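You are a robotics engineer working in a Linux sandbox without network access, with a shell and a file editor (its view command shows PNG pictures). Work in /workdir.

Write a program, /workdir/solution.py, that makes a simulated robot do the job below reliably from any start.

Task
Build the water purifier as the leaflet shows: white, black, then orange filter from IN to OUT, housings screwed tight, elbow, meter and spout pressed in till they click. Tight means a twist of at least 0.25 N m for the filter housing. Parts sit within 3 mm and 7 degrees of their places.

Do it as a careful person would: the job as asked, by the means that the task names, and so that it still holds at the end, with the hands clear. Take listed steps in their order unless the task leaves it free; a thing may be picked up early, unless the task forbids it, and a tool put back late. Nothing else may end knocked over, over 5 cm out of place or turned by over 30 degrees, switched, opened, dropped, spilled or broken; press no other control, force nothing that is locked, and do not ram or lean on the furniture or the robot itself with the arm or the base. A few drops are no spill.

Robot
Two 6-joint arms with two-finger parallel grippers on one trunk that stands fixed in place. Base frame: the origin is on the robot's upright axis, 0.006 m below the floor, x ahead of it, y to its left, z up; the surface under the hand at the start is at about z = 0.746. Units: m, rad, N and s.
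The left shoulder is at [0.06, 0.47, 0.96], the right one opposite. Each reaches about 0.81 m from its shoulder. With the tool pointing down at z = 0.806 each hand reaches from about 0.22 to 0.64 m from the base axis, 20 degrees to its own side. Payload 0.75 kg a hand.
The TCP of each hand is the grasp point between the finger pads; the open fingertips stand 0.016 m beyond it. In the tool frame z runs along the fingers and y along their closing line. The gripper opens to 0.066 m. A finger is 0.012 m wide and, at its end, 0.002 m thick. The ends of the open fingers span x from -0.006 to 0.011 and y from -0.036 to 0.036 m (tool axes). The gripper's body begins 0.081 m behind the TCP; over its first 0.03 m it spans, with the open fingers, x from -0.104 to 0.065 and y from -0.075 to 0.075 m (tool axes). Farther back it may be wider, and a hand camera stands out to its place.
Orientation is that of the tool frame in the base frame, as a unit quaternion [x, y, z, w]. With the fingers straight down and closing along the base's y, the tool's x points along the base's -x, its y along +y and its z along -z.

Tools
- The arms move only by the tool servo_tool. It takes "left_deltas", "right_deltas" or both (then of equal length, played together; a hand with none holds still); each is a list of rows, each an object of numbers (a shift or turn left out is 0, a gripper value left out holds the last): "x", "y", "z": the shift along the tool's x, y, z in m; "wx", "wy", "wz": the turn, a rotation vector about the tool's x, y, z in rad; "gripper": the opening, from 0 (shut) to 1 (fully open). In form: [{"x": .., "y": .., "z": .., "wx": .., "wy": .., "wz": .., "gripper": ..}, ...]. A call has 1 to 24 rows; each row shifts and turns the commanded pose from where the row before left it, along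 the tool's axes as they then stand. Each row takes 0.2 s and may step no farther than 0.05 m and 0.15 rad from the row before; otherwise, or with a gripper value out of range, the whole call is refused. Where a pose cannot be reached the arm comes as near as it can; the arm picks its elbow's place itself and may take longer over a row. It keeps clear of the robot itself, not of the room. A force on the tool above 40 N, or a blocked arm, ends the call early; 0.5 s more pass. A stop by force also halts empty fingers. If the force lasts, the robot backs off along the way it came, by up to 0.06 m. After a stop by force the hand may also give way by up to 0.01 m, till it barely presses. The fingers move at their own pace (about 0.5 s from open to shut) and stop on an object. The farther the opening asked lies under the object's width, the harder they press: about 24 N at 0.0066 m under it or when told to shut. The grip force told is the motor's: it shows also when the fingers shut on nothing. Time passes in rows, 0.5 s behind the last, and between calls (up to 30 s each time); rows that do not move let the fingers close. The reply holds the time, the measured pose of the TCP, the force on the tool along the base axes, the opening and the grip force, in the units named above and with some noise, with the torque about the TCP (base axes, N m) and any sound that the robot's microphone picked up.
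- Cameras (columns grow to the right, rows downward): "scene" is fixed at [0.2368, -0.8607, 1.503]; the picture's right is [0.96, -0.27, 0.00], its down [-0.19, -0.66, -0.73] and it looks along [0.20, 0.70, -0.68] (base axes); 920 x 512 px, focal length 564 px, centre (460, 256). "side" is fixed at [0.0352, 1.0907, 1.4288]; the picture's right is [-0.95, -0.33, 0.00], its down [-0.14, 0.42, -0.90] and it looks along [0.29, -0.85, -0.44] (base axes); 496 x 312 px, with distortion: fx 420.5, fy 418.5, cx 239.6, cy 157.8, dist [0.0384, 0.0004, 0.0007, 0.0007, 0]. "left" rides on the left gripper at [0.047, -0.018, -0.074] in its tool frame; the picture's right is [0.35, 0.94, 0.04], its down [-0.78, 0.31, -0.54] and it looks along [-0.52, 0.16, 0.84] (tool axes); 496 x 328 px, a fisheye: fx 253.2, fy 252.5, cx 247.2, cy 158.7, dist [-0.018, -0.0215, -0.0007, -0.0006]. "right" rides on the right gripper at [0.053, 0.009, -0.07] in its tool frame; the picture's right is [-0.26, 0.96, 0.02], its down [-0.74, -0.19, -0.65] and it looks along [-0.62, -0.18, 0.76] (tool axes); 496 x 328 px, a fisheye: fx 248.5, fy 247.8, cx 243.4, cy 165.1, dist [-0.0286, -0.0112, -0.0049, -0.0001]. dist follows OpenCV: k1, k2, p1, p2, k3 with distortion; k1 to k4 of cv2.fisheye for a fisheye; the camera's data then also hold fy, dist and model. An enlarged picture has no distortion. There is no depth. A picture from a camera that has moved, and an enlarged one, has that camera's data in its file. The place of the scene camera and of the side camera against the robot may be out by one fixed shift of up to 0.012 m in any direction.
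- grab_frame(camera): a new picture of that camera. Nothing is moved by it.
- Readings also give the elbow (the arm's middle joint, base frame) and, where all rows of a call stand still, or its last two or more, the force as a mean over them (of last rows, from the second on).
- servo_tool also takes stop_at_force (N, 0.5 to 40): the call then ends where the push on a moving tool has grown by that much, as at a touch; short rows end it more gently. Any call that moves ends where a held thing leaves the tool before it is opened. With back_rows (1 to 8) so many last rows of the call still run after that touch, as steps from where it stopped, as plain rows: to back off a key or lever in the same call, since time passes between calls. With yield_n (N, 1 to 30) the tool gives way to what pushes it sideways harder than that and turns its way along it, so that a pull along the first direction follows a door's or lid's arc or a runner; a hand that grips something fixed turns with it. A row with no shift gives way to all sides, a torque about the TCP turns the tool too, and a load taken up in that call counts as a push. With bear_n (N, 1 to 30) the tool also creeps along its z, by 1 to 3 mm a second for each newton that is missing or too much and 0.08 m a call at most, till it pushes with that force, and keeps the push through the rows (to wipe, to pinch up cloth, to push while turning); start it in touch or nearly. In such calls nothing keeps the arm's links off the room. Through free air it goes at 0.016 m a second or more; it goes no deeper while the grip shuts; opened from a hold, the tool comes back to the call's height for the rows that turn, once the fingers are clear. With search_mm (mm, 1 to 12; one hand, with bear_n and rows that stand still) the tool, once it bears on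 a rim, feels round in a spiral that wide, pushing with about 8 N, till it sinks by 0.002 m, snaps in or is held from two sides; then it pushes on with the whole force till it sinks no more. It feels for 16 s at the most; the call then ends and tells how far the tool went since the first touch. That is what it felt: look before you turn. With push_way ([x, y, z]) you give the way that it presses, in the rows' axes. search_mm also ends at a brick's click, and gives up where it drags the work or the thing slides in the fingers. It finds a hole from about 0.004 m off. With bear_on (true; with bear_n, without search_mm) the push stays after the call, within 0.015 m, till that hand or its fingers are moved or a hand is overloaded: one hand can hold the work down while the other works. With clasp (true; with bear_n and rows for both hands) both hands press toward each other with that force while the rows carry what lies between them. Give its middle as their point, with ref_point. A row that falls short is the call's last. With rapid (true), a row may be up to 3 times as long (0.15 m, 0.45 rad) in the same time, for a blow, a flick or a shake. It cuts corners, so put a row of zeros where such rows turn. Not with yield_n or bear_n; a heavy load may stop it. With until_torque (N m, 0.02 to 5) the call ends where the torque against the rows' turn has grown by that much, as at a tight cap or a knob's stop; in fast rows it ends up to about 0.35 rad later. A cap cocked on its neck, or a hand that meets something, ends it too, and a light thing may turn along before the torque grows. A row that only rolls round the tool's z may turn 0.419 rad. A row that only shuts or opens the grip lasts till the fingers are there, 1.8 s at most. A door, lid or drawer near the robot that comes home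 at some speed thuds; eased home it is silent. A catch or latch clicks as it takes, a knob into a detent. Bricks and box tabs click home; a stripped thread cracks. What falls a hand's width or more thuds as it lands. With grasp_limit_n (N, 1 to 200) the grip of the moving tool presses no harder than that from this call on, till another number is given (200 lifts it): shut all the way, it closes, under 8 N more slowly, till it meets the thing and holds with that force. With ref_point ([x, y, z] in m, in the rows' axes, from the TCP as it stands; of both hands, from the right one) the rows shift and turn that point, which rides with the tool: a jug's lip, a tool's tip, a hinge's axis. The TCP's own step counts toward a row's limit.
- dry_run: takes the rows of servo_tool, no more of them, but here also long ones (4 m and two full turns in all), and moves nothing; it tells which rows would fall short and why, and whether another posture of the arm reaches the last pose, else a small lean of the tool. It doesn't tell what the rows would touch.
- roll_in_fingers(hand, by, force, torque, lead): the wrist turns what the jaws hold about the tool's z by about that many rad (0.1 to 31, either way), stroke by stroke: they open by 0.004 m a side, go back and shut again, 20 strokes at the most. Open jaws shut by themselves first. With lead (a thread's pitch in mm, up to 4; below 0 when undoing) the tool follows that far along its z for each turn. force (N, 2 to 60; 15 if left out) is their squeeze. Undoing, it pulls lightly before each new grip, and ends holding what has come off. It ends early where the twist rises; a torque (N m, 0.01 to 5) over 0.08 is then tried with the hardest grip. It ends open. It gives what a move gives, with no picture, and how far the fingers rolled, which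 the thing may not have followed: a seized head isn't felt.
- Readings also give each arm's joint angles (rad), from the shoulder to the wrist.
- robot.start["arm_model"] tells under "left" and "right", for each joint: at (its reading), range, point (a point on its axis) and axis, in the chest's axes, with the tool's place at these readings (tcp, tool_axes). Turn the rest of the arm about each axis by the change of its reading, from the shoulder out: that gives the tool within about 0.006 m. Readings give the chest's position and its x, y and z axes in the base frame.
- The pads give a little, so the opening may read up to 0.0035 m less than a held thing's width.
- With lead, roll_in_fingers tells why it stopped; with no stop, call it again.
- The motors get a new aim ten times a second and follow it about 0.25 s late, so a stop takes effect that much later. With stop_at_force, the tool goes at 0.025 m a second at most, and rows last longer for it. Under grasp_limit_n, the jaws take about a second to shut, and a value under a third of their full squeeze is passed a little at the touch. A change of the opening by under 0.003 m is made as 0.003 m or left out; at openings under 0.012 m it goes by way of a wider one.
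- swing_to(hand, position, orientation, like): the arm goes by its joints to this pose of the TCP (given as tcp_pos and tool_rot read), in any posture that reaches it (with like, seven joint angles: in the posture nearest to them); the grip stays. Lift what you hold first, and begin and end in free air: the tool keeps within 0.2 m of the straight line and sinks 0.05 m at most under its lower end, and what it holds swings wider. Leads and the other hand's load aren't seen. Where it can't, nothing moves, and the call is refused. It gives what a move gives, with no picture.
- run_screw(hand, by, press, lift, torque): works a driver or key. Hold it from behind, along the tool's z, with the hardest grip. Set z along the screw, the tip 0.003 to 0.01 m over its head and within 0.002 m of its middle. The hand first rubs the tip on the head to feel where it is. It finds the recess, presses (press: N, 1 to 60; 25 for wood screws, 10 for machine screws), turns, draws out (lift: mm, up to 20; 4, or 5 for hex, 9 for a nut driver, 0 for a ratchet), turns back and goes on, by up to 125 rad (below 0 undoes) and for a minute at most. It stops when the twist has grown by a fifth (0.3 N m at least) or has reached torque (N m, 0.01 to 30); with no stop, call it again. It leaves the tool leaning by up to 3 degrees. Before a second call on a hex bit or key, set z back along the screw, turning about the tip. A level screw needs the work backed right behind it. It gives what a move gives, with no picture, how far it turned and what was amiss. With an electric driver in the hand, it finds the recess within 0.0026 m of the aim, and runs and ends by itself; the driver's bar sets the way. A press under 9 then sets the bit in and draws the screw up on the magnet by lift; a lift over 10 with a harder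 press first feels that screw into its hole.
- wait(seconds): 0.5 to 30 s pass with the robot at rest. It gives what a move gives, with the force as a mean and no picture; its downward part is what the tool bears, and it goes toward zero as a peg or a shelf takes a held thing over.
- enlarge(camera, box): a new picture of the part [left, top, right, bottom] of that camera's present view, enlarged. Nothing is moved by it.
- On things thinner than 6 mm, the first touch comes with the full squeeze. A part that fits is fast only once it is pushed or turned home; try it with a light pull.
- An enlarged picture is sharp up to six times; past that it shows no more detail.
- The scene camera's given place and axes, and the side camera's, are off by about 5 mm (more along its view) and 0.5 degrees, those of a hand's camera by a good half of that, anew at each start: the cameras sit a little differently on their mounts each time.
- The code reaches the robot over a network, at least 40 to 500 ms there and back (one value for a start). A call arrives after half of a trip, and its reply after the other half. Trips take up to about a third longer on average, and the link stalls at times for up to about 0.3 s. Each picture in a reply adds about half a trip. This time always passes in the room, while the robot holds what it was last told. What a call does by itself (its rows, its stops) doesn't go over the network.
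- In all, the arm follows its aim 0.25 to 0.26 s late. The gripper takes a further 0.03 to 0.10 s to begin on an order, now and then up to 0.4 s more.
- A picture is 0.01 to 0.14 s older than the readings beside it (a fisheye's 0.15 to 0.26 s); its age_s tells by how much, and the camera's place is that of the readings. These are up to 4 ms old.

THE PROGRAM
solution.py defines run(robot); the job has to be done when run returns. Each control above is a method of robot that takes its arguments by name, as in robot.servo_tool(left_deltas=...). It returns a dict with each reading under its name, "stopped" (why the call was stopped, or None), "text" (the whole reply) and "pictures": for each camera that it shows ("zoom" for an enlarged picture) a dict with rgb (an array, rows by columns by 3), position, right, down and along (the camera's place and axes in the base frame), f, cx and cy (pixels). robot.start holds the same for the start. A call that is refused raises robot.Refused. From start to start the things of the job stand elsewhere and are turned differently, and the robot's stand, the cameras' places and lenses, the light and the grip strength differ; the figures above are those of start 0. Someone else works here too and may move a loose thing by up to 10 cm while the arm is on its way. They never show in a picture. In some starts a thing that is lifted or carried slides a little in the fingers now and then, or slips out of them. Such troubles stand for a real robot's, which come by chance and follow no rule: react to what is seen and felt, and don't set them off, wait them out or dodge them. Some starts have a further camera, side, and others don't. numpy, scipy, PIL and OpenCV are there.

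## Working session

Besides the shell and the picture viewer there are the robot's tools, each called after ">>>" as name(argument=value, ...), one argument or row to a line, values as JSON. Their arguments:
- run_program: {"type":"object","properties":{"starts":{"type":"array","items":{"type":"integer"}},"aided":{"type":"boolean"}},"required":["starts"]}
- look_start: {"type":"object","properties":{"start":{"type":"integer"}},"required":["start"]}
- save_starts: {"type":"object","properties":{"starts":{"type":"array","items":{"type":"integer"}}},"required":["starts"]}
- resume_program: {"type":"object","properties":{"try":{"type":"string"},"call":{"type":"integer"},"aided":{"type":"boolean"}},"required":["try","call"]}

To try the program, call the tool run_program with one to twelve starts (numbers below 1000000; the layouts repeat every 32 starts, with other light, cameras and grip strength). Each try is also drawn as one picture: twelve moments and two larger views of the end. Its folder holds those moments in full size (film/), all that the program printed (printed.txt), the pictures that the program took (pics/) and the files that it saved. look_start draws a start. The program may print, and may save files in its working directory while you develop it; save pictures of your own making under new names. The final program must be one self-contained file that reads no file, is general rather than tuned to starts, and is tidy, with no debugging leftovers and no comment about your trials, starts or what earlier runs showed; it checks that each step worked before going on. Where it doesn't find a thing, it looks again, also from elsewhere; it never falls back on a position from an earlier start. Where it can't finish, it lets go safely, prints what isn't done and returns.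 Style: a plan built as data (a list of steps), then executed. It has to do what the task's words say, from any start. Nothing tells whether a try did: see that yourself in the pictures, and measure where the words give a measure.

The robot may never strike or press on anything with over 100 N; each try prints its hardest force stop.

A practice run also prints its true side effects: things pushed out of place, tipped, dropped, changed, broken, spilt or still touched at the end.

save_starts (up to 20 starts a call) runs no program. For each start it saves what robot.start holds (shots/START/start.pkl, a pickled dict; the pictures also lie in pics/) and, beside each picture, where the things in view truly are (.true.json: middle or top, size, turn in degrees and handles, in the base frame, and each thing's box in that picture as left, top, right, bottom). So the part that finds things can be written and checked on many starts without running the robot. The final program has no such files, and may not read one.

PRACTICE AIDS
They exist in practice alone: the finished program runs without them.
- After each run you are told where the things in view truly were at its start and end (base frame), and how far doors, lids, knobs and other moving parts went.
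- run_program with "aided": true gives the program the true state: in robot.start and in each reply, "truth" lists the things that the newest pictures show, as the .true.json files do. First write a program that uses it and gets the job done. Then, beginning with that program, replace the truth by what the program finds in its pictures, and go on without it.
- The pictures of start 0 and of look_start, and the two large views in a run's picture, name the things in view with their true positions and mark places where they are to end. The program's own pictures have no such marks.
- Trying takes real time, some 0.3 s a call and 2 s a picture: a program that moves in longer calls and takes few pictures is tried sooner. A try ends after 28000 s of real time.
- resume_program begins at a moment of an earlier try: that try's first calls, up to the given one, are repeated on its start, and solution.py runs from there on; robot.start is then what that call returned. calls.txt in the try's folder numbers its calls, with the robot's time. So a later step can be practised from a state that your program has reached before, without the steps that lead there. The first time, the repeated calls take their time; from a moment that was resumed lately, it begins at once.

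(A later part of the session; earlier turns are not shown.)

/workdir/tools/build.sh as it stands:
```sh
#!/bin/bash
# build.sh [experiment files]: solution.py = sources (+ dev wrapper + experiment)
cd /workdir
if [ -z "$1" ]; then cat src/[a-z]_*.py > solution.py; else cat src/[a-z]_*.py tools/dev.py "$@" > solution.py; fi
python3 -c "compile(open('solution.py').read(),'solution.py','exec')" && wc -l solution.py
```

```bash
cd /workdir && tools/build.sh && python tools/unused.py; awk 'length>120' src/*.py | head; wc -l solution.py src/*.py
```

```text
2820 solution.py
never loaded: ['run']
  2820 solution.py
   127 src/a_geometry.py
   179 src/b_shape.py
   229 src/c_models.py
   260 src/d_view.py
   199 src/e_world.py
   172 src/f_arm.py
   376 src/g_cell.py
   157 src/h_plan.py
   329 src/h_reach.py
   211 src/i_move.py
   501 src/j_work.py
    80 src/k_run.py
  5640 total
SCREW works: clockwise, 4N push, 1080deg from z=11 to z=5 (pitch 2), torque baseline .05-.15, rises ~1.3 Nm/rad; roll stiffness ~9. After until_torque stop command = measured pose (may back-drive) -> finish with small steps. housing opening 57.5-58.2, plug 22.3. Housing order: middle first.
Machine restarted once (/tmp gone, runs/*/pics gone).
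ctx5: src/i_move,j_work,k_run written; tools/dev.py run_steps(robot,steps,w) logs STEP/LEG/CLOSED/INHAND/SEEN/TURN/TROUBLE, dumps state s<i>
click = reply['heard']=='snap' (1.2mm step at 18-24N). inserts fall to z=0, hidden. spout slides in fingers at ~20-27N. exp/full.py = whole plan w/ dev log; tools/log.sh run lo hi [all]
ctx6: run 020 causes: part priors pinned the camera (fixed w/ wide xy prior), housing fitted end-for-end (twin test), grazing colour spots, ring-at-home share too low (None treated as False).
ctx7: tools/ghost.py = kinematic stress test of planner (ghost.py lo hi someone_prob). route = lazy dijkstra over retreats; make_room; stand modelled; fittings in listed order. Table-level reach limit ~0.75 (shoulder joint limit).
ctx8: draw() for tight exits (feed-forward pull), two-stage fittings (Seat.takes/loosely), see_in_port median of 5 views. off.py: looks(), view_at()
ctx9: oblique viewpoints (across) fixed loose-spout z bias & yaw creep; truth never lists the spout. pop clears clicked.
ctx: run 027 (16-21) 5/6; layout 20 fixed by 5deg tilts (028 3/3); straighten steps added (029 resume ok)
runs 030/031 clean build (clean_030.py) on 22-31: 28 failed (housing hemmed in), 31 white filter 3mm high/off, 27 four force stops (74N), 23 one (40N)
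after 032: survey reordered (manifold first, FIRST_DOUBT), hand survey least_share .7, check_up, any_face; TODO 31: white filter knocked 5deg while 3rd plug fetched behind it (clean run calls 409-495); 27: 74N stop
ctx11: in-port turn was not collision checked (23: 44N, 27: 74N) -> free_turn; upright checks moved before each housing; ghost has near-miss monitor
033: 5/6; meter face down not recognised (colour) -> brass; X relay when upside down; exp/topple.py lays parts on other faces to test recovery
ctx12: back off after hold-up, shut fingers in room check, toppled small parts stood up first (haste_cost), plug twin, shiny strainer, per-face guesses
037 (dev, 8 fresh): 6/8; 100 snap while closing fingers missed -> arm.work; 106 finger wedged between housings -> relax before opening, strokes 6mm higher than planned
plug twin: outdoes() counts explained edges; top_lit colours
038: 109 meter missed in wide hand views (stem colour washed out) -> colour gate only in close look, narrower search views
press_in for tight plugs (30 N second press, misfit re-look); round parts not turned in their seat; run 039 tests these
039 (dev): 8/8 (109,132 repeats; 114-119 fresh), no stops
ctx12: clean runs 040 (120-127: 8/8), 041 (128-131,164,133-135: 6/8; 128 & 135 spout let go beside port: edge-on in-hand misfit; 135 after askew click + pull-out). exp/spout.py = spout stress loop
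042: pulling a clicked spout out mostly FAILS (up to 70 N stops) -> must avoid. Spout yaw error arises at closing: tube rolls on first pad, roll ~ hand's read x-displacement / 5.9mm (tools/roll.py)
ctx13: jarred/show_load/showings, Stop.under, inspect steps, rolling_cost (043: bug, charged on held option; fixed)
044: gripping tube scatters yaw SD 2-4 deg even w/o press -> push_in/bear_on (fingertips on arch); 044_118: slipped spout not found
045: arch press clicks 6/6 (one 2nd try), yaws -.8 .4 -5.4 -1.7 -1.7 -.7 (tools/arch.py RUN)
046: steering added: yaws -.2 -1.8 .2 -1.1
```

```bash
cd /workdir && cat src/j_work.py src/k_run.py
```

```text
# ---------------------------------------------------------------------------------------------------- handling

# How far a part may have slid in the fingers: as a rule, and if it is not seen within that or has missed its place.
SLIDES = [spreads(np.array([shift, 0.3, shift]), np.array([lean, angle, lean]))
          for shift, angle, lean in ((1, 2, 0.3), (5, 10, 3), (15, 15, 5))]
MOST_TRIES_WITH_LOAD = 3


class Handler(Finder):
    """Takes parts and puts them somewhere."""

    def miss(self, thing, words):
        if thing.parent is self.cell.table:
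            thing.blanks.append(thing.middle)
        thing.lose()
        raise Trouble(words)

    def check_up(self, things):
        """Sees from afar that the loose ones of the parts are where they are thought to be."""
        self.park_both()
        for thing in things:
            if thing in self.cell.loose and not thing.missed_here:
                verdicts = self.cell.watch(thing, self.cell.fixed_cameras)
                if verdicts and not any(verdicts):
                    self.miss(thing, f"the {thing.name} is not where it was")

    def confirm(self, leg):
        """Sees, from just above it, that the part is still where it was."""
        cell, thing = self.cell, leg.thing
        before, loose = thing.pose @ leg.hold.frame, thing.parent is cell.table
        doubt = rest_doubt(thing.kind, thing.local, 3, 4 if thing.local[2, 2] < 0.9 else 0.3)
        thing.loosen_about(thing.shape.bounds[0], doubt)
        verdicts = cell.watch(thing, [leg.arm.side])
        decisive = verdicts and loose and not thing.missed_here
        if not (any(verdicts) or decisive):
            verdicts = cell.watch(thing, cell.fixed_cameras)
        if not any(verdicts) and (verdicts or loose):
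            self.miss(thing, f"the {thing.name} is not where it was")
        if norm((thing.pose @ leg.hold.frame - before)[:3, 3]) > 8 * MM:
            raise Trouble(f"the {thing.name} needs another hold")

    def close_on(self, leg):
        """Shuts the fingers, and checks by their opening that the part is between them."""
        self.set_opening(leg.arm, 0)
        if not max(leg.hold.width - 4 * MM, 2 * MM) < leg.arm.opening < leg.hold.width + 3 * MM:
            self.miss(leg.thing, f"the fingers missed the {leg.thing.name}")

    def approach(self, leg):
        """Brings the open fingers round the part."""
        thing, arm, opening = leg.thing, leg.arm, opening_for(leg.hold.width)
        way = way_back(thing, thing.pose, thing.pose @ leg.hold.frame)
        arm.shunned.append(thing.pose @ leg.hold.frame)
        self.set_opening(arm, opening)
        self.travel(arm, arm.posture(shifted(thing.pose @ leg.hold.frame, way)))
        self.confirm(leg)
        arm.work, arm.way_out = thing, (opening, way)
        for back in [back for back in (0.1, 0.028, 0.012, 0.004, 0) if back < norm(way)]:
            self.glide(arm, shifted(thing.pose @ leg.hold.frame, back * unit(way)))
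            if back == 0.028:
                self.confirm(leg)
        arm.shunned.pop()

    def take(self, leg):
        thing, arm = leg.thing, leg.arm
        self.approach(leg)
        arm.shunned.append(arm.hand.pose)
        self.close_on(leg)
        thing.hand_over(arm.hand)
        thing.local = shifted(thing.local, -apply(thing.local, leg.hold.frame[:3, 3])[1] * Y)
        thing.loosen_about(leg.hold.frame[:3, 3], spreads(0, 0.8))
        arm.load, arm.tries_with_load, arm.jarred, thing.taken_from = thing, 0, False, thing.pose
        if not leg.stop.holds(thing):
            self.lift(arm)
        arm.shunned.pop()

    def see_load(self, arm, cameras, others=()):
        """Sees how the part sits in the fingers, where it may have slid; tells whether the cameras bear that out.

        These views would mistake a thin part if it were given much leeway, so none of them may deny it."""
        thing = arm.load
        radius = max(0.06, thing.shape.bounds[1] + 0.02) if others else None
        for doubt in SLIDES[:1] if thing.kind.thin else SLIDES[arm.jarred:]:
            thing.loosen_about(inverse(thing.local)[:3, 3], doubt)
            verdicts = self.cell.watch(thing, cameras, others, radius)
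            if all(verdicts) or (any(verdicts) and not thing.kind.thin):
                return True
        thing.set(arm.hand, thing.local, SLIDES[0])
        return False

    def show_load(self, arm):
        """Holds a thin part out to the scene camera, to see anew how it sits in the fingers."""
        cell, thing, arm.jarred, verdicts = self.cell, arm.load, False, []
        for goal in showings(cell, arm, cell.cameras["scene"]):
            self.travel(arm, goal)
            view = cell.photo("scene", thing.middle, 0.1)
            cell.see_fingers(view, arm)
            thing.loosen_about(inverse(thing.local)[:3, 3], SLIDES[0 if verdicts else -1])
            verdicts.append(cell.see(view, thing))
        if not any(verdicts):
            thing.set(arm.hand, thing.local, SLIDES[0])

    def lift(self, arm):
        """Raises the part straight out of what it stands in."""
        thing = arm.load
        if thing.depth:
            start = arm.hand.pose
            self.draw(arm, start, Z, thing.depth - MM, 9 * MM, 12)
            self.glide(arm, shifted(start, (thing.depth + HOVER) * Z))
            thing.depth, thing.clicked = 0, False
            self.see_load(arm, [arm.side])

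    def aim(self, leg, height):
        """The frame of the hand that holds the part so high over the leg's stop."""
        return shifted(leg.stop.pose, height * Z) @ inverse(leg.thing.local)

    def line_up(self, leg, entry):
        """Brings the part to just above a height at which it enters something, by what the cameras show of both."""
        cell, thing, arm, base, before = self.cell, leg.thing, leg.arm, leg.stop.base, leg.thing.local
        self.glide(arm, self.aim(leg, entry + 0.012))
        if base is cell.table:
            self.see_load(arm, [arm.side])
        else:
            cell.manifold.loosen(spreads(np.array([0.3, 0.3, 0]), 0.1 * Z))
            cell.see(cell.panorama(arm.side), cell.manifold)
            if base is not cell.manifold:
                base.loosen(spreads(0, np.array([0.7, 0.7, 0])))
            if not self.see_load(arm, cell.fixed_cameras + [arm.side], [base]) and len(thing.blanks) < 2:
                thing.blanks.append(thing.middle)
                arm.jarred = True
                if not thing.kind.thin:
                    arm.tries_with_load = MOST_TRIES_WITH_LOAD
                raise Trouble(f"the {thing.name} is not seen in the fingers")
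        if step_size(self.aim(leg, 0), leg.stop.pose @ inverse(before)) > 0.6:
            raise Trouble(f"the {thing.name} slid in the fingers")
        for height in (0.008, 0.005, 0.002):
            self.glide(arm, self.aim(leg, entry + height))

    def lowest(self, leg):
        """The least height over the stop to which the hand has room to go; a pushed part may slide in the fingers."""
        thing, arm, stop = leg.thing, leg.arm, leg.stop
        balls = np.vstack([finger_balls(arm.opening), finger_balls(opening_for(leg.hold.width)), arm.body])
        heights, radii = np.arange(3, -26 if stop.push else -3.1, -0.5) * MM, balls[:, 3]
        middles = apply(self.aim(leg, 0), balls[:, :3]) + heights[:, None, None] * Z
        free = clearances(self.cell, middles, radii, [thing]).min(1) > (-2.5 if stop.push else 0.3) * MM
        free &= (heights > -3.1 * MM) | (gaps_to(thing.shape, stop.pose, middles, radii)[:, radii > 0].min(1) > 0)
        return heights[max(np.cumprod(free).sum() - 1, 0)]

    def sink(self, leg):
        """Lowers the part till it rests; where it sticks, the push grows as far as is safe there."""
        thing, arm, stop, lowest = leg.thing, leg.arm, leg.stop, self.lowest(leg)
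        thing.depth, push, trim = max(stop.entries[0], SOCKET_DEPTH), 0, np.zeros(3)
        for _ in range(24):
            before = stop.offset(thing)[2]
            aim = self.aim(leg, before - 2 * MM if push else max(before - 4 * MM, lowest))
            stopped = self.glide(arm, shifted(aim, trim), push)["stopped"]
            trim, height = trimmed(trim, stop.offset(thing) * (1, 1, 0), 3 * MM), stop.offset(thing)[2]
            if stopped or thing.clicked or height < lowest + 0.7 * MM:
                break
            if before - height < MM:
                limit = stop.push if height < 3 * MM else np.clip(stop.push, 6, np.inf if stop.holds(thing) else 12)
                if push >= limit:
                    break
                push = min(push + 6, limit)
        arrived = stop.holds(thing) if stop.entries[-1] else height < 4 * MM
        if push:
            self.glide(arm, self.aim(leg, height), 0)
        if not arrived:
            arm.jarred = True
            raise Trouble(f"the {thing.name} did not go down into its place")

    def let_go(self, leg):
        """Opens the fingers and backs off; the part is taken to stay as it was held."""
        thing, arm = leg.thing, leg.arm
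        thing.hand_over(leg.stop.base)
        arm.load, arm.way_out = None, (opening_for(leg.hold.width), way_back(thing, thing.pose, arm.hand.pose))
        self.back_off(arm)

    def put(self, leg):
        """Brings the held part to the leg's stop; if it stands in that already, it is only turned and pushed."""
        thing, arm, stop = leg.thing, leg.arm, leg.stop
        arm.shunned.append(self.aim(leg, 0))
        hand = inverse(thing.local)
        turning = free_turn(self.cell, arm, thing, hand, arm.opening, stop) if stop.holds(thing) else None
        if turning is not None:
            self.follow(arm, turning, 0)
        else:
            self.lift(arm)
            if arm.jarred and thing.kind.thin:
                self.show_load(arm)
            self.travel(arm, arm.posture(self.aim(leg, stop.entries[0] + HOVER)))
            for entry in stop.entries:
                thing.depth = stop.entries[0] - entry
                self.line_up(leg, entry)
        self.sink(leg)
        arm.shunned.pop()
        self.let_go(leg)

    def leave_load(self, arm):
        """Opens the fingers and backs off; the part will have to be looked for."""
        thing, arm.load = arm.load, None
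        arm.way_out = opening_for(arm.opening + MM), way_back(thing, thing.pose, arm.hand.pose)
        thing.lose()
        self.back_off(arm)

    def see_left(self, leg):
        """Sees whether the part stayed where it was let go."""
        self.see_at(leg.thing, leg.stop.base, leg.stop.local)

    def put_down(self, arm):
        """Gets rid of the held part: on a free spot if that can be, else on whatever it comes to rest on below."""
        thing, arm.tries_with_load = arm.load, max(arm.tries_with_load, MOST_TRIES_WITH_LOAD) + 1
        leg = arm.tries_with_load <= MOST_TRIES_WITH_LOAD + 1 and resting_leg(self.cell, thing)
        if leg:
            self.put(leg)
            return self.see_left(leg)
        for _ in range(60):
            before = arm.hand.pose
            if self.glide(arm, shifted(before, -7 * MM * Z), 0)["stopped"] or (before - arm.hand.pose)[2, 3] < 2 * MM:
                break
        return self.leave_load(arm)

    def make_room(self, things, choose):
        """Moves away one of the fewest neighbours without which choose would give a leg for the parts."""
        cell = self.cell
        for count, thing in itertools.product((1, 2, 4), things):
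            others = sorted((other for other in cell.loose if other is not thing),
                            key=lambda other: norm(other.middle - thing.middle))
            for some in itertools.combinations(others[:4], count):
                with cell.without(some):
                    freed = choose([thing])
                for other in some if freed else ():
                    if clearing_leg(cell, other, thing):
                        return self.see_left(self.carry([other], lambda held: clearing_leg(cell, held[0], thing)))
        raise OutOfReach(f"no hand can bring the {things[0].name} to its place")

    def settle_others(self, things):
        """Puts down any other part that is still held, and finds any that got lost."""
        for other in self.cell.things:
            if other not in things and self.cell.arm_with(other):
                self.put_down(self.cell.arm_with(other))
            if other not in things and not other.parent and other.last_seen is not None and not self.locate(other):
                other.last_seen = None

    def carry(self, things, choose):
        """Does the leg that choose gives for the parts, and gives it back.

        Where the leg ends is chosen anew once it is seen how the part really sits in the fingers."""
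        self.settle_others(things)
        arm = next(filter(None, map(self.cell.arm_with, things)), None)
        if not arm:
            leg = choose(things)
            if not leg:
                self.check_up(things)
                self.make_room(things, choose)
                raise Trouble(f"the {things[0].name} was hemmed in")
            self.take(leg)
            arm = leg.arm
        leg = arm.tries_with_load < MOST_TRIES_WITH_LOAD and choose([arm.load])
        if not leg:
            self.put_down(arm)
            raise Trouble(f"the {things[0].name} needs another hold")
        arm.tries_with_load += 1
        self.put(leg)
        return leg

    def free_hands(self):
        for arm in self.cell.arms.values():
            self.back_off(arm)

    def withdraw(self):
        """Puts down what is still held, and takes both hands away."""
        for arm in self.cell.arms.values():
            if arm.load:
                self.put_down(arm)
        self.park_both()


# ---------------------------------------------------------------------------------------------------- building

SCREW_PUSH, FIRM_PUSH, STEERING_GAIN = 4, 30, 0.4 / MM
SEATED_TORQUE, TIGHT_READING = 0.35, 0.5
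MOST_TURN, STROKE_RESERVE = 2000 * DEG, 15 * DEG


class Seat(namedtuple("Seat", "part base foot yaw entries release push")):
    """Where a part belongs on a base: its foot (mm) and yaw (degrees), the heights at which the foot meets something
    on the way down, the height at which the part is let go, and the hardest push (N) that it gets."""

    @property
    def home(self):
        return pose(np.array(self.foot) * MM, turn(self.yaw * DEG * Z))

    @property
    def loosely(self):
        """The seat of a fitting that is only stood in its port."""
        return self._replace(release=self.entries[0] - LOOSE_DEPTH / MM, push=0)

    def stop(self, cell):
        return Stop(cell.named(self.base)[0], shifted(self.home, (self.release - self.foot[2]) * MM * Z),
                    tuple((entry - self.release) * MM for entry in self.entries), self.push)

    def has(self, thing, height=1.8 * MM, angle=6 * DEG):
        """Whether the part was seen in the seat, at most so high over its home and so far turned."""
        off = inverse(self.home) @ thing.local
        yaw = 0 if thing.kind.round else abs(yaw_of(off[:3, 0]))
        return (isinstance(thing.parent, Thing) and thing.parent.name == self.base and norm(off[:2, 3]) < 2.5 * MM
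                and off[2, 3] < height and max(angle_between(off[:3, 2], Z), yaw) < angle)

    def takes(self, thing):
        """Whether the part may go home now. A click locks a fitting's turn, so that has to be seen right before."""
        return thing.kind.round or thing.clicked or self.has(thing, 7 * MM, 20 * DEG)


class Builder(Handler):
    """Fits the parts."""

    def find_again(self, thing, seat):
        """Looks for a lost part, first in the seat if it was last seen over that; an insert is hidden there."""
        goal = seat.stop(self.cell)
        over = thing.last_seen is not None and norm((thing.last_seen - goal.pose[:3, 3])[:2]) < thing.shape.bounds[1]
        guess = (goal.base, seat.home) if over and thing.kind.round and seat.part not in INSERTS else None
        if not self.locate(thing, guess):
            if not (over and seat.part in INSERTS):
                raise Trouble(f"the {thing.name} was not found")
            thing.set(goal.base, seat.home, SEAT_DOUBT)
        if goal.holds(thing) and thing.parent is not goal.base:
            if not self.see_at(thing, goal.base, inverse(goal.base.pose) @ thing.pose):
                raise Trouble(f"the {thing.name} was not found")
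        if thing.parent is goal.base:
            thing.depth = max(goal.entries[0], SOCKET_DEPTH)

    def bring(self, seat, is_there):
        """Carries a part to the seat, leg by leg, till it is seen to be there; gives the part."""
        cell, goal = self.cell, seat.stop(self.cell)
        for _ in range(7):
            things = [thing for thing in cell.named(seat.part) if not thing.fitted]
            for thing in things:
                if not thing.parent:
                    self.find_again(thing, seat)
                if is_there(thing):
                    return thing
            things = [thing for thing in things if cell.arm_with(thing) or goal.holds(thing)] or things
            stop = goal if seat.takes(things[0]) else seat.loosely.stop(cell)
            leg = self.carry(things, lambda some: next_leg(cell, some, stop)[1])
            if leg.last and seat.part in INSERTS:
                leg.thing.set(goal.base, seat.home, SEAT_DOUBT)
            elif not (leg.last and seat.part == "ring" and self.see_at(leg.thing, goal.base, seat.home)):
                self.see_left(leg)
        raise Trouble(f"the {seat.part} did not get home")

    def set_aside(self, seats):
        """Moves the parts that would be out of reach behind the manifold once those before them stand on it."""
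        cell, homes, foreseen = self.cell, {"manifold": pose()}, []
        for i, seat in enumerate(seats):
            goal = seat.stop(cell)
            goal = goal._replace(base=cell.manifold, local=homes[seat.base] @ goal.local)
            if all(later.part != seat.part for later in seats[i + 1:]):
                for thing in cell.named(seat.part):
                    if not thing.parent and thing.last_seen is not None:
                        self.locate(thing)
                    if cell.arm_with(thing) or (thing in cell.loose and better_early(cell, thing, goal, foreseen)):
                        with contextlib.suppress(OutOfReach):
                            self.see_left(self.carry([thing], lambda some: early_leg(cell, some[0], goal, foreseen)[1]))
            homes[seat.part] = homes[seat.base] @ seat.home
            foreseen.append((KINDS[seat.part].shape, cell.manifold.pose @ homes[seat.part]))

    def stand_loosely(self, seat, barring):
        """Stands a fitting loosely in its port now, if the part of the other seat would bar its way there later."""
        cell, goal = self.cell, seat.stop(self.cell)
        thing, foreseen = cell.named(seat.part)[0], [(KINDS[barring.part].shape, barring.stop(cell).pose)]
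        leg = thing in cell.loose and next_leg(cell, [thing], goal, foreseen)[1]
        if not (leg and leg.last):
            self.bring(seat, lambda fitting: fitting.parent is goal.base and goal.holds(fitting))

    def place(self, seat):
        self.bring(seat, seat.has).fitted = True

    def press_in(self, seat):
        """Presses a plug in, and harder if it stands proud; with each try a little more of that is let pass.

        If it seems to lie too deep, its lower rim has been taken for its upper one, and it is sought higher up."""
        heights = iter((1.4 * MM, 1.9 * MM))

        def is_home(plug):
            if seat.has(plug, -2.5 * MM) and not self.see_at(plug, plug.parent, shifted(seat.home, 6 * MM * Z)):
                raise Trouble("the plug is not seen in its filter")
            return seat.has(plug, 6 * MM) and seat.has(plug, next(heights, 2.3 * MM))

        self.bring(seat, lambda plug: seat.has(plug, 6 * MM))
        self.bring(seat._replace(push=FIRM_PUSH), is_home).fitted = True

    def straighten(self, seat):
        """Sets a seated part upright if it leans; with each try a little more of a lean is let pass."""
        thing, angles = self.cell.named(seat.part)[0], itertools.count(1.2 * DEG, 0.5 * DEG)
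        thing.fitted = False
        if thing.parent is self.cell.manifold:
            self.see_at(thing, thing.parent, thing.local)
        with contextlib.suppress(OutOfReach):
            self.bring(seat, lambda part: seat.has(part, angle=next(angles)))
        thing.fitted = seat.has(thing)
        if not thing.fitted:
            raise Trouble(f"the {thing.name} cannot be set upright")

    def click_in(self, seat):
        """Presses a fitting in till it clicks, or till it is seen right down after several hard pushes."""
        looks = itertools.count()
        self.bring(seat, lambda thing: seat.has(thing, 2.3 * MM, np.pi) if thing.clicked
                   else next(looks) > 4 and seat.has(thing, 0.5 * MM)).fitted = True

    def bear_on(self, leg):
        """Sets the fingertips on the loose part, draws it upright by them, and pushes it ever harder toward its stem.

        The arm gives way sideways under that; it is steered back, and meanwhile the push grows but little."""
        thing, arm, push, steering = leg.thing, leg.arm, 0, np.zeros(3)
        self.approach(leg)
        touch, home = thing.pose @ leg.hold.frame, leg.stop.pose @ leg.hold.frame
        way = unit(apply(leg.stop.pose, 0.01 * Z) - apply(home, FINGER[:2].mean(0) * MM))
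        for hand in itertools.chain([touch] * 3, itertools.repeat(home)):
            aim = shifted(hand, ((arm.hand.pose - hand)[:3, 3] @ way + 2 * MM) * way)
            stopped = self.glide(arm, aim, push, push * way * (1, 1, 0) + steering)["stopped"]
            off = (arm.hand.pose - hand)[:3, 3]
            if stopped or thing.clicked or norm(off) > 9 * MM or push >= leg.stop.push:
                break
            aside = off - off @ way * way
            steering = np.clip(steering - STEERING_GAIN * aside, -8, 8)
            push += 2 if hand is home and norm(aside) < 1.5 * MM else 0.5
        self.back_off(arm)
        self.see_left(leg)

    def push_in(self, seat):
        """Stands the spout loosely in its port till it is seen to point the right way, and pushes it home by its
        arch till it clicks, or is seen right down after several pushes. Between the pads its tube would roll."""
        angles = itertools.count(4.5 * DEG, 0.5 * DEG)

        def is_ready(spout):
            return seat.has(spout, 7 * MM, np.pi if spout.clicked else next(angles))

        for _ in range(4):
            thing = self.bring(seat.loosely, is_ready)
            if not thing.clicked:
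                self.bear_on(pushing_leg(self.cell, thing, seat.stop(self.cell)))
        thing.fitted = seat.has(thing, 3 * MM, np.pi) if thing.clicked else seat.has(thing, 0.5 * MM, DEG)
        if not thing.fitted:
            raise Trouble("the spout did not click in")

    def inspect(self, seat):
        """Tells of a fitting that was seen to sit askew; the click has locked it, so it is left as it is."""
        if not seat.has(self.cell.named(seat.part)[0], 3 * MM, 7 * DEG):
            raise Trouble(f"the {seat.part} has clicked in askew")

    def swivel(self, leg, start, end, push=None, **options):
        """Turns the hand clockwise about the axis of the part, from one angle past the leg's hold to another."""
        place, angles = leg.thing.pose, np.linspace(start, end, 2 + int(abs(end - start) / (7.5 * DEG)))[1:]
        hands = place @ frames(np.zeros(3), spin(2, -angles)) @ leg.hold.frame
        if push is not None:
            hands[:, 2, 3] = leg.arm.hand.pose[2, 3]
        reply = self.follow(leg.arm, leg.arm.posture(hands), push, **options)
        lag = yaw_of((inverse(place) @ leg.arm.hand.pose @ inverse(hands[-1]) @ place)[:3, 0])
        return reply, end - lag

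    def tighten(self, leg, angle):
        """Goes on in small steps from where the twist began to grow; tells whether the housing then is tight."""
        for start in angle + np.arange(3) * 6 * DEG:
            reply, _ = self.swivel(leg, start, start + 6 * DEG, SCREW_PUSH)
            if reply[f"{leg.arm.side}_wrist_torque"][2] > TIGHT_READING:
                return True
        return False

    def screw_down(self, leg, stroke):
        """Turns the housing, stroke by stroke, till it is tight."""
        for _ in range(int(MOST_TURN / stroke)):
            self.close_on(leg)
            reply, angle = self.swivel(leg, 0, stroke, SCREW_PUSH, until_torque=SEATED_TORQUE)
            seated = "torque" in (reply["stopped"] or "") or reply[f"{leg.arm.side}_wrist_torque"][2] > SEATED_TORQUE
            if seated and self.tighten(leg, angle):
                return
            self.glide(leg.arm, leg.arm.hand.pose, 0)
            if not self.open_to(leg.arm, FULL_OPENING):
                leg.arm.shunned.append(leg.arm.hand.pose)
                raise Trouble("the fingers have no room to open")
            self.swivel(leg, angle, 0)
        raise Trouble("the housing did not get tight")

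    def screw_on(self, seat):
        """Puts a housing on its thread and screws it down. The hand keeps to the height of the thread's start, and
        has room to sink from there."""
        cell = self.cell
        thing = self.bring(seat, lambda housing: seat.has(housing, 9 * MM))
        thing.set(cell.manifold, seat.home, spreads(np.array([0.5, 0.5, 3]), 0.3))
        leg, span = longest_stroke(cell, thing)
        thing.local = shifted(seat.home, 3 * MM * Z)
        self.approach(leg)
        leg.arm.shunned.append(leg.arm.hand.pose)
        thing.local = shifted(thing.local, (seat.release * MM - thing.local[2, 3]) * Z)
        self.screw_down(leg, max(span - STROKE_RESERVE, 0.7 * span))
        self.back_off(leg.arm)
        thing.fitted = self.see_at(thing, cell.manifold, seat.home) and seat.has(thing)
        if not thing.fitted:
            raise Trouble("the housing is not down on its ring")


# ---------------------------------------------------------------------------------------------------- the plan

Step = namedtuple("Step", "words action arguments", defaults=((),))


def on_boss(part, colour, height, entries, release, push):
    return Seat(part, "manifold", (0, BOSSES[colour], height), 0, entries, release, push)


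def in_port(part, port, yaw, depth, release_depth, push):
    x, y, top = PORTS[port]
    return Seat(part, "manifold", (x, y, top - depth), yaw, (top,), top - release_depth, push)


RING_STEPS = [Step(f"lay a ring round the {colour} filter's boss", Builder.place,
                   [on_boss("ring", colour, 0, (17,), 17, 0)]) for colour in BOSSES]
FILTER_STEPS = [Step(f"set the {colour} filter on its spigot", Builder.place,
                     [on_boss(f"{colour} filter", colour, 16, (32,), 16, 12)]) for colour in BOSSES]
PLUG_STEPS = [Step(f"push a plug into the {colour} filter", Builder.press_in,
                   [Seat("plug", f"{colour} filter", (0, 0, 86.5), 0, (95,), 86.5, 24)]) for colour in BOSSES]
MIDDLE_FIRST = ("black", "white", "orange")
UPRIGHT_STEPS = [Step(f"see that the {colour} filter stands upright", Builder.straighten,
                      [on_boss(f"{colour} filter", colour, 16, (32,), 16, 6)]) for colour in MIDDLE_FIRST]
HOUSING_STEPS = [Step(f"screw a housing tight over the {colour} filter", Builder.screw_on,
                      [on_boss("housing", colour, 5, (120, 16), 11, SCREW_PUSH)]) for colour in MIDDLE_FIRST]
PORT_STEPS = [
    Step("put the strainer into IN", Builder.place, [in_port("strainer", "IN", 0, 38, 7, 0)]),
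    Step("put the restrictor into OUT", Builder.place, [in_port("restrictor", "OUT", 0, 38, 7, 0)]),
    Step("click the elbow into IN", Builder.click_in, [in_port("elbow", "IN", 90, 17, 17, FIRM_PUSH)]),
    Step("click the meter into its port", Builder.click_in, [in_port("meter", "METER", 0, 17, 17, FIRM_PUSH)]),
    Step("click the spout into OUT", Builder.push_in, [in_port("spout", "OUT", 180, 17, 17, FIRM_PUSH)]),
]
SPOUT_AHEAD = Step("bring the spout over early if the meter would bar its way", Builder.stand_loosely,
                   [PORT_STEPS[4].arguments[0].loosely, PORT_STEPS[3].arguments[0]])
SEATS = [step.arguments[0] for step in FILTER_STEPS + PLUG_STEPS + HOUSING_STEPS + PORT_STEPS]
SET_ASIDE = Step("set aside the parts that would get out of reach", Builder.set_aside, [SEATS])
WITHDRAW = Step("take the hands away", Builder.withdraw)
PLAN = [
    Step("look over the table", Builder.survey),
    *(Step(f"learn the errors of the {side} arm", Builder.calibrate, [side]) for side in HANDS),
    Step("find the remaining parts", Builder.find_the_rest),
    *RING_STEPS,
    SET_ASIDE,
    *FILTER_STEPS,
    *PLUG_STEPS,
    SET_ASIDE,
    *itertools.chain(*zip(UPRIGHT_STEPS, HOUSING_STEPS)),
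    *PORT_STEPS[:3],
    SPOUT_AHEAD,
    *PORT_STEPS[3:],
    *(Step(f"have the {seat.part} sit straight", Builder.inspect, [seat]) for seat in SEATS if seat.part in FITTINGS),
    WITHDRAW,
]
ATTEMPTS = 12


def attempt(builder, step):
    """Does the step, again after each mishap; gives the last mishap if it could not be done."""
    mishap = None
    for _ in range(ATTEMPTS):
        try:
            builder.free_hands()
            step.action(builder, *step.arguments)
            return None
        except Exception as trouble:
            mishap = trouble
    return mishap


def run(robot):
    builder = Builder(robot)
    for done, step in enumerate(PLAN):
        mishap = attempt(builder, step)
        if mishap:
            attempt(builder, WITHDRAW)
            print(f"Stopped, because {mishap}. Not done: {'; '.join(step.words for step in PLAN[done:-1])}.")
            return
    print("The purifier is built.")
```

```bash
cd /workdir && cat tools/build.sh exp/full.py tools/ends.sh tools/arch.py && cat tools/dev.py && tools/build.sh exp/full.py
```

```text
#!/bin/bash
# build.sh [experiment files]: solution.py = sources (+ dev wrapper + experiment)
cd /workdir
if [ -z "$1" ]; then cat src/[a-z]_*.py > solution.py; else cat src/[a-z]_*.py tools/dev.py "$@" > solution.py; fi
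python3 -c "compile(open('solution.py').read(),'solution.py','exec')" && wc -l solution.py
ATTEMPTS=7
def run(robot):
    run_steps(robot,PLAN)
#!/bin/bash
# final SEEN per step + last torque of each housing
for d in runs/$1_start*; do echo -n "${d#*_start}: "; awk '/STEP/{if(s)printf "%s | ",s; if(t)printf "T%s | ",t; s="";t=""} /SEEN (plug|elbow|spout|meter|housing) True/{gsub(/[][]/," "); if($4=="elbow"||$4=="spout") s=substr($4,1,2)" "$8" y"$11; else s=substr($4,1,1)$8} /TURN/{gsub(/[][]/," ");t=$NF} END{print ""}' $d/log.txt; done
import sys,glob,numpy as np
num=lambda l,k=1:np.array(l.split('[')[k].split(']')[0].replace(',',' ').split(),float)
for f in sorted(glob.glob(f'runs/{sys.argv[1]}_*/log.txt')):
    s=f.split('/')[1][9:]+':';push=None;snap=''
    for l in open(f):
        if ' move ' in l and 'push' in l and float(l.split()[-1])>0: push=l.split()[-1]
        if 'SOUND snap' in l: snap='*'
        if 'STEP' in l: push=None;snap=''
        if 'SEEN spout True' in l:
            v=num(l); s+=' |%s p%s%s z%.1f l%.1f,%.1f y%.1f'%(l.split()[0],push,snap,v[2],v[3],v[4],(v[5]%360)-180); push=None;snap=''
    print(s[:260])

# ---- development wrapper (not part of the final program)
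import os, sys, time, pickle, types, traceback, resource, io, re
np.set_printoptions(precision=1, suppress=True, linewidth=220)
DEV = types.SimpleNamespace(log=open('log.txt', 'w', buffering=1), calls=0, t=0.0, pics=0, n=0, data=[], last=None, truth=None, words=None)
def dlog(*a): print('%4d %6.1f' % (DEV.calls, DEV.t), *a, file=DEV.log)
class Spy:
    def __init__(s, robot): s._r = robot; s.start = robot.start; s.Refused = robot.Refused
    def __getattr__(s, name):
        if name.startswith('_'): raise AttributeError(name)
        f = getattr(s._r, name)
        def call(**k):
            DEV.calls += 1; r = f(**k); DEV.t = r.get('time', DEV.t); DEV.pics += name == 'enlarge'
            if 'time' in r: DEV.last = {a: b for a, b in r.items() if a not in ('pictures', 'truth')}
            if r.get('truth'): DEV.truth = r['truth']
            if r.get('stopped'): dlog('STOPPED', r['stopped'])
            if r.get('heard'): dlog('SOUND', r['heard'])
            return r
        return call
def overlay(v, shape, places, screens, text, size=360):
    ss = [v.sight(shape, p, screens) for p in places]; px = np.vstack([s.pixels for s in ss])
    if not len(px): return
    lo, hi = px.min(0), px.max(0); c = (lo + hi) / 2; r = (hi - lo).max() * .6 + 12; k = size / (2 * r); off = size / 2 - k * c
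    im = cv2.warpAffine(v.image.clip(0, 255).astype(np.uint8), np.array([[k, 0, off[0]], [0, k, off[1]]]), (size, size), flags=cv2.INTER_CUBIC)
    for s, col in zip(ss, ((0, 255, 255), (255, 0, 255))):
        for x, y in np.round(s.pixels * k + off).astype(int):
            if 0 <= x < size - 1 and 0 <= y < size: im[y, x:x + 2] = col
    cv2.putText(im, text, (2, 12), 0, .42, (255, 255, 0), 1); os.makedirs('fit', exist_ok=True); DEV.n += 1
    cv2.imwrite('fit/%04d_%03d.jpg' % (DEV.calls, DEV.n % 1000), im[..., ::-1], [cv2.IMWRITE_JPEG_QUALITY, 92])
def patch(cls, name):
    def deco(f):
        old = getattr(cls, name); setattr(cls, name, lambda *a, **k: f(old, *a, **k)); return f
    return deco
def mmdeg(t): return np.r_[t[:3] / MM, t[3:] / DEG]
@patch(View, 'find')
def _(old, v, shape, expected, doubt, screens=()):
    f = old(v, shape, expected, doubt, screens); DEV.fit = (f, shape, expected, screens); return f
@patch(View, 'find_any')
def _(old, v, shape, expected, doubt, screens, twins):
    f, twin = old(v, shape, expected, doubt, screens, twins); DEV.fit = (f, shape, expected @ twin, screens); DEV.twin = twin[:3, :3].trace() < 2; return f, twin
def _seen(cell, v, name, ok):
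    cam = [n for n, c in cell.cameras.items() if c is v.camera][0]
    if DEV.fit is None: return
    f, shape, expected, screens = DEV.fit
    t = '%s %s %s%s' % (cam, name, ok, ' TWIN' * (name != 'fingers' and bool(DEV.twin))) + (' e%.2f c%.2f s%.2f' % (f.edge_share, f.colour_share, f.seen_share) if f else '')
    dlog('   see', t, mmdeg(twist_between(expected, f.pose)) if f else '')
    overlay(v, shape, [expected] + ([f.pose] if f else []), screens, '%d ' % DEV.calls + t)
@patch(Cell, 'see')
def _(old, cell, v, thing):
    DEV.fit = None; ok = old(cell, v, thing); _seen(cell, v, thing.name, ok); return ok
@patch(Cell, 'see_fingers')
def _(old, cell, v, arm):
    DEV.fit = None; ok = old(cell, v, arm); _seen(cell, v, 'fingers', ok); return ok
@patch(Cell, 'search')
def _(old, cell, name, v, things, *a, **k):
    t = time.process_time(); old(cell, name, v, things, *a, **k)
    dlog('  search', name, things[0].name, '%d/%d' % (sum(bool(x.parent) for x in things), len(things)), '%.1fs' % (time.process_time() - t))
@patch(Mover, 'follow')
def _(old, w, arm, path, push=None, *a, **k):
    q0 = arm.joints.read.copy(); off = arm.joints.offsets.copy(); s = arm.side
    try: r = old(w, arm, path, push, *a, **k)
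    except Trouble:
        dlog('  FAILMOVE', s, len(path), mmdeg(twist_between(tool_at(s, path[-1]), tool_at(s, arm.q))), 'dq', (arm.q - path[-1]) * 1e3, 'q', np.round(path[-1], 2).tolist(), 'F', DEV.last[s + '_contact_force']); raise
    dlog('  move', s, len(path), 'err', mmdeg(twist_between(tool_at(s, path[-1]), tool_at(s, arm.q))), 'F', np.array(r[s + '_contact_force']), 'T', r[s + '_wrist_torque'], 'op %.1f' % (arm.opening / MM), '' if push is None else 'push %s' % push)
    DEV.data.append(dict(call=DEV.calls, side=s, q0=q0, path=path - off, q=arm.joints.read.copy(), cmd=arm.drive.command.copy(), push=push, F=r[s + '_contact_force'], T=r[s + '_wrist_torque'], load=arm.load and arm.load.name))
    return r
class _P(pickle.Pickler):
    def persistent_id(s, o):
        if isinstance(o, Spy): return 'robot'
        if isinstance(o, type) and globals().get(o.__name__) is o and o.__module__ == Cell.__module__: return o.__name__
class _U(pickle.Unpickler):
    def persistent_load(s, p): return s.robot if p == 'robot' else globals()[p]
def dump(worker, tag):
    lenses = worker.cell.lenses; worker.cell.lenses = {n: {**c, 'rgb': c['rgb'].shape} for n, c in lenses.items()}
    os.makedirs('state', exist_ok=True)
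    with open('state/%s.pkl' % tag, 'wb') as f: _P(f).dump((worker, DEV.calls, DEV.last))
    worker.cell.lenses = lenses
def undump(path, robot=None):
    u = _U(open(path, 'rb')); u.robot = robot; worker, DEV.calls, DEV.last = u.load()
    worker.cell.lenses = {n: {**c, 'rgb': np.zeros(c['rgb'], np.uint8)} for n, c in worker.cell.lenses.items()}
    return worker
def finish():
    pickle.dump(DEV.data, open('moves.pkl', 'wb'))
    s = 'calls %d pics %d sim %.0fs cpu %.0fs mem %dMB' % (DEV.calls, DEV.pics, DEV.t, time.process_time(), resource.getrusage(0).ru_maxrss / 1024); dlog(s); print(s)
import fcntl, ctypes
@patch(Cell, 'survey')
def _(old, cell, name, v, **k):
    if name in HANDS: return old(cell, name, v, **k)
    with open('/tmp/survey%d.lock' % (os.getpid() % 2), 'w') as f:
        fcntl.flock(f, fcntl.LOCK_EX); old(cell, name, v, **k); v.layers.clear(); ctypes.CDLL('libc.so.6').malloc_trim(0)

def P(x,y,z,yaw=0): return pose(np.array([x,y,z])*MM,turn(yaw*DEG*Z))
def rel(c,t):
    p=inverse(c.manifold.pose)@t.pose; return np.r_[p[:3,3]/MM,np.arcsin(p[:2,2].clip(-1,1))/DEG,yaw_of(p[:3,0])/DEG]
def snap(w,tag,point,radius=.06,cams=None):
    os.makedirs('snap',exist_ok=True)
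    for name in cams or w.cell.fixed_cameras:
        v=w.cell.photo(name,point,radius)
        if v: cv2.imwrite('snap/%04d_%s_%s.jpg'%(DEV.calls,tag,name),v.image.clip(0,255).astype(np.uint8)[...,::-1])
def tilt_of(h): return np.arccos(np.clip(-h[2,2],-1,1))/DEG
@patch(Trouble,'__init__')
def _(old,e,text): old(e,text); dlog('TROUBLE',text); DEV.troubles.append('%d:%s'%(DEV.calls,text.replace('the ','')[:60]))
DEV.troubles=[]
_next_leg=next_leg
def next_leg(cell,things,goal,*a):
    t=time.process_time(); cost,leg=_next_leg(cell,things,goal,*a)
    dlog('LEG',things[0].name,'%.1f'%cost,'%.1fs'%(time.process_time()-t),*([leg.arm.side,'held' if leg.arm.load else '','tilt %.0f>%.0f'%(tilt_of(leg.thing.pose@leg.hold.frame),tilt_of(leg.stop.pose@leg.hold.frame)),'w%.0f'%(leg.hold.width/MM),'from',leg.thing.middle/MM,'to',leg.stop.local[:3,3]/MM,'yaw %.0f'%(yaw_of(leg.stop.local[:3,0])/DEG),leg.last] if leg else []))
    return cost,leg
@patch(Mover,'glide')
def _(old,w,arm,hand,*a):
    r=old(w,arm,hand,*a)
    if arm.load and norm((arm.load.pose-w.cell.manifold.pose)[:2,3])<.16: dlog('      at',rel(w.cell,arm.load))
    return r
@patch(Mover,'set_opening')
def _(old,w,arm,o):
    old(w,arm,o)
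    if o==0: DEV.shut=arm.opening
@patch(Handler,'close_on')
def _(old,w,leg):
    d=mmdeg(twist_between(pose(),inverse(leg.thing.pose@leg.hold.frame)@leg.arm.hand.pose))
    try: old(w,leg)
    finally: dlog('CLOSED',leg.thing.name,'op %.1f of %.1f'%(DEV.shut/MM,leg.hold.width/MM),d)
@patch(Handler,'see_load')
def _(old,w,arm,*a):
    b=inverse(arm.load.local); r=old(w,arm,*a); dlog('  INHAND',arm.load.name,mmdeg(twist_between(b,inverse(arm.load.local)))); return r
@patch(Finder,'see_at')
def _(old,w,t,*a):
    r=old(w,t,*a); dlog('SEEN',t.name,r,rel(w.cell,t) if t.parent else None); return r
@patch(Builder,'swivel')
def _(old,w,leg,a,b,push=None,**k):
    r,got=old(w,leg,a,b,push,**k)
    if push is not None: dlog('TURN %.0f>%.0f got %.1f'%(a/DEG,b/DEG,got/DEG),leg.arm.side,'tilt %.0f'%tilt_of(leg.arm.hand.pose),'T',r[leg.arm.side+'_wrist_torque'])
    return r,got
@patch(Finder,'locate')
def _(old,w,t,*a):
    r=old(w,t,*a); dlog('LOCATED',t.name,r,t.last_seen/MM if t.last_seen is not None else None,*([t.middle/MM,t.pose[:3,2]] if r else [])); return r
def loud(action):
    def f(*a):
        try: return action(*a)
        except Trouble: raise
        except Exception as e:
            dlog('EXCEPTION',traceback.format_exc()[-900:]); DEV.troubles.append('%d:EXC %s'%(DEV.calls,str(e)[:80])); raise
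    return f
def run_steps(robot,steps,w=None,final=True,first=0):
    w=w or Builder(Spy(robot)); res='DONE'
    try:
        for i,step in enumerate(steps,first):
            dlog('STEP',i,step.words); m=attempt(w,step._replace(action=loud(step.action))); dump(w,'s%d'%i)
            if i==3: dlog('MISSING',[t.name for t in w.cell.things if not t.parent])
            if m: res='FAILED %d %s'%(i,step.words); attempt(w,WITHDRAW); break
    except Exception: res='CRASH '+traceback.format_exc()[-500:]; dump(w,'crash')
    dlog(res); print(res,'|'.join(DEV.troubles)[:600])
    if final: snap(w,'end',apply(w.cell.manifold.pose,np.array([-.03,0,.05])),.19)
    finish(); return w
2977 solution.py
```

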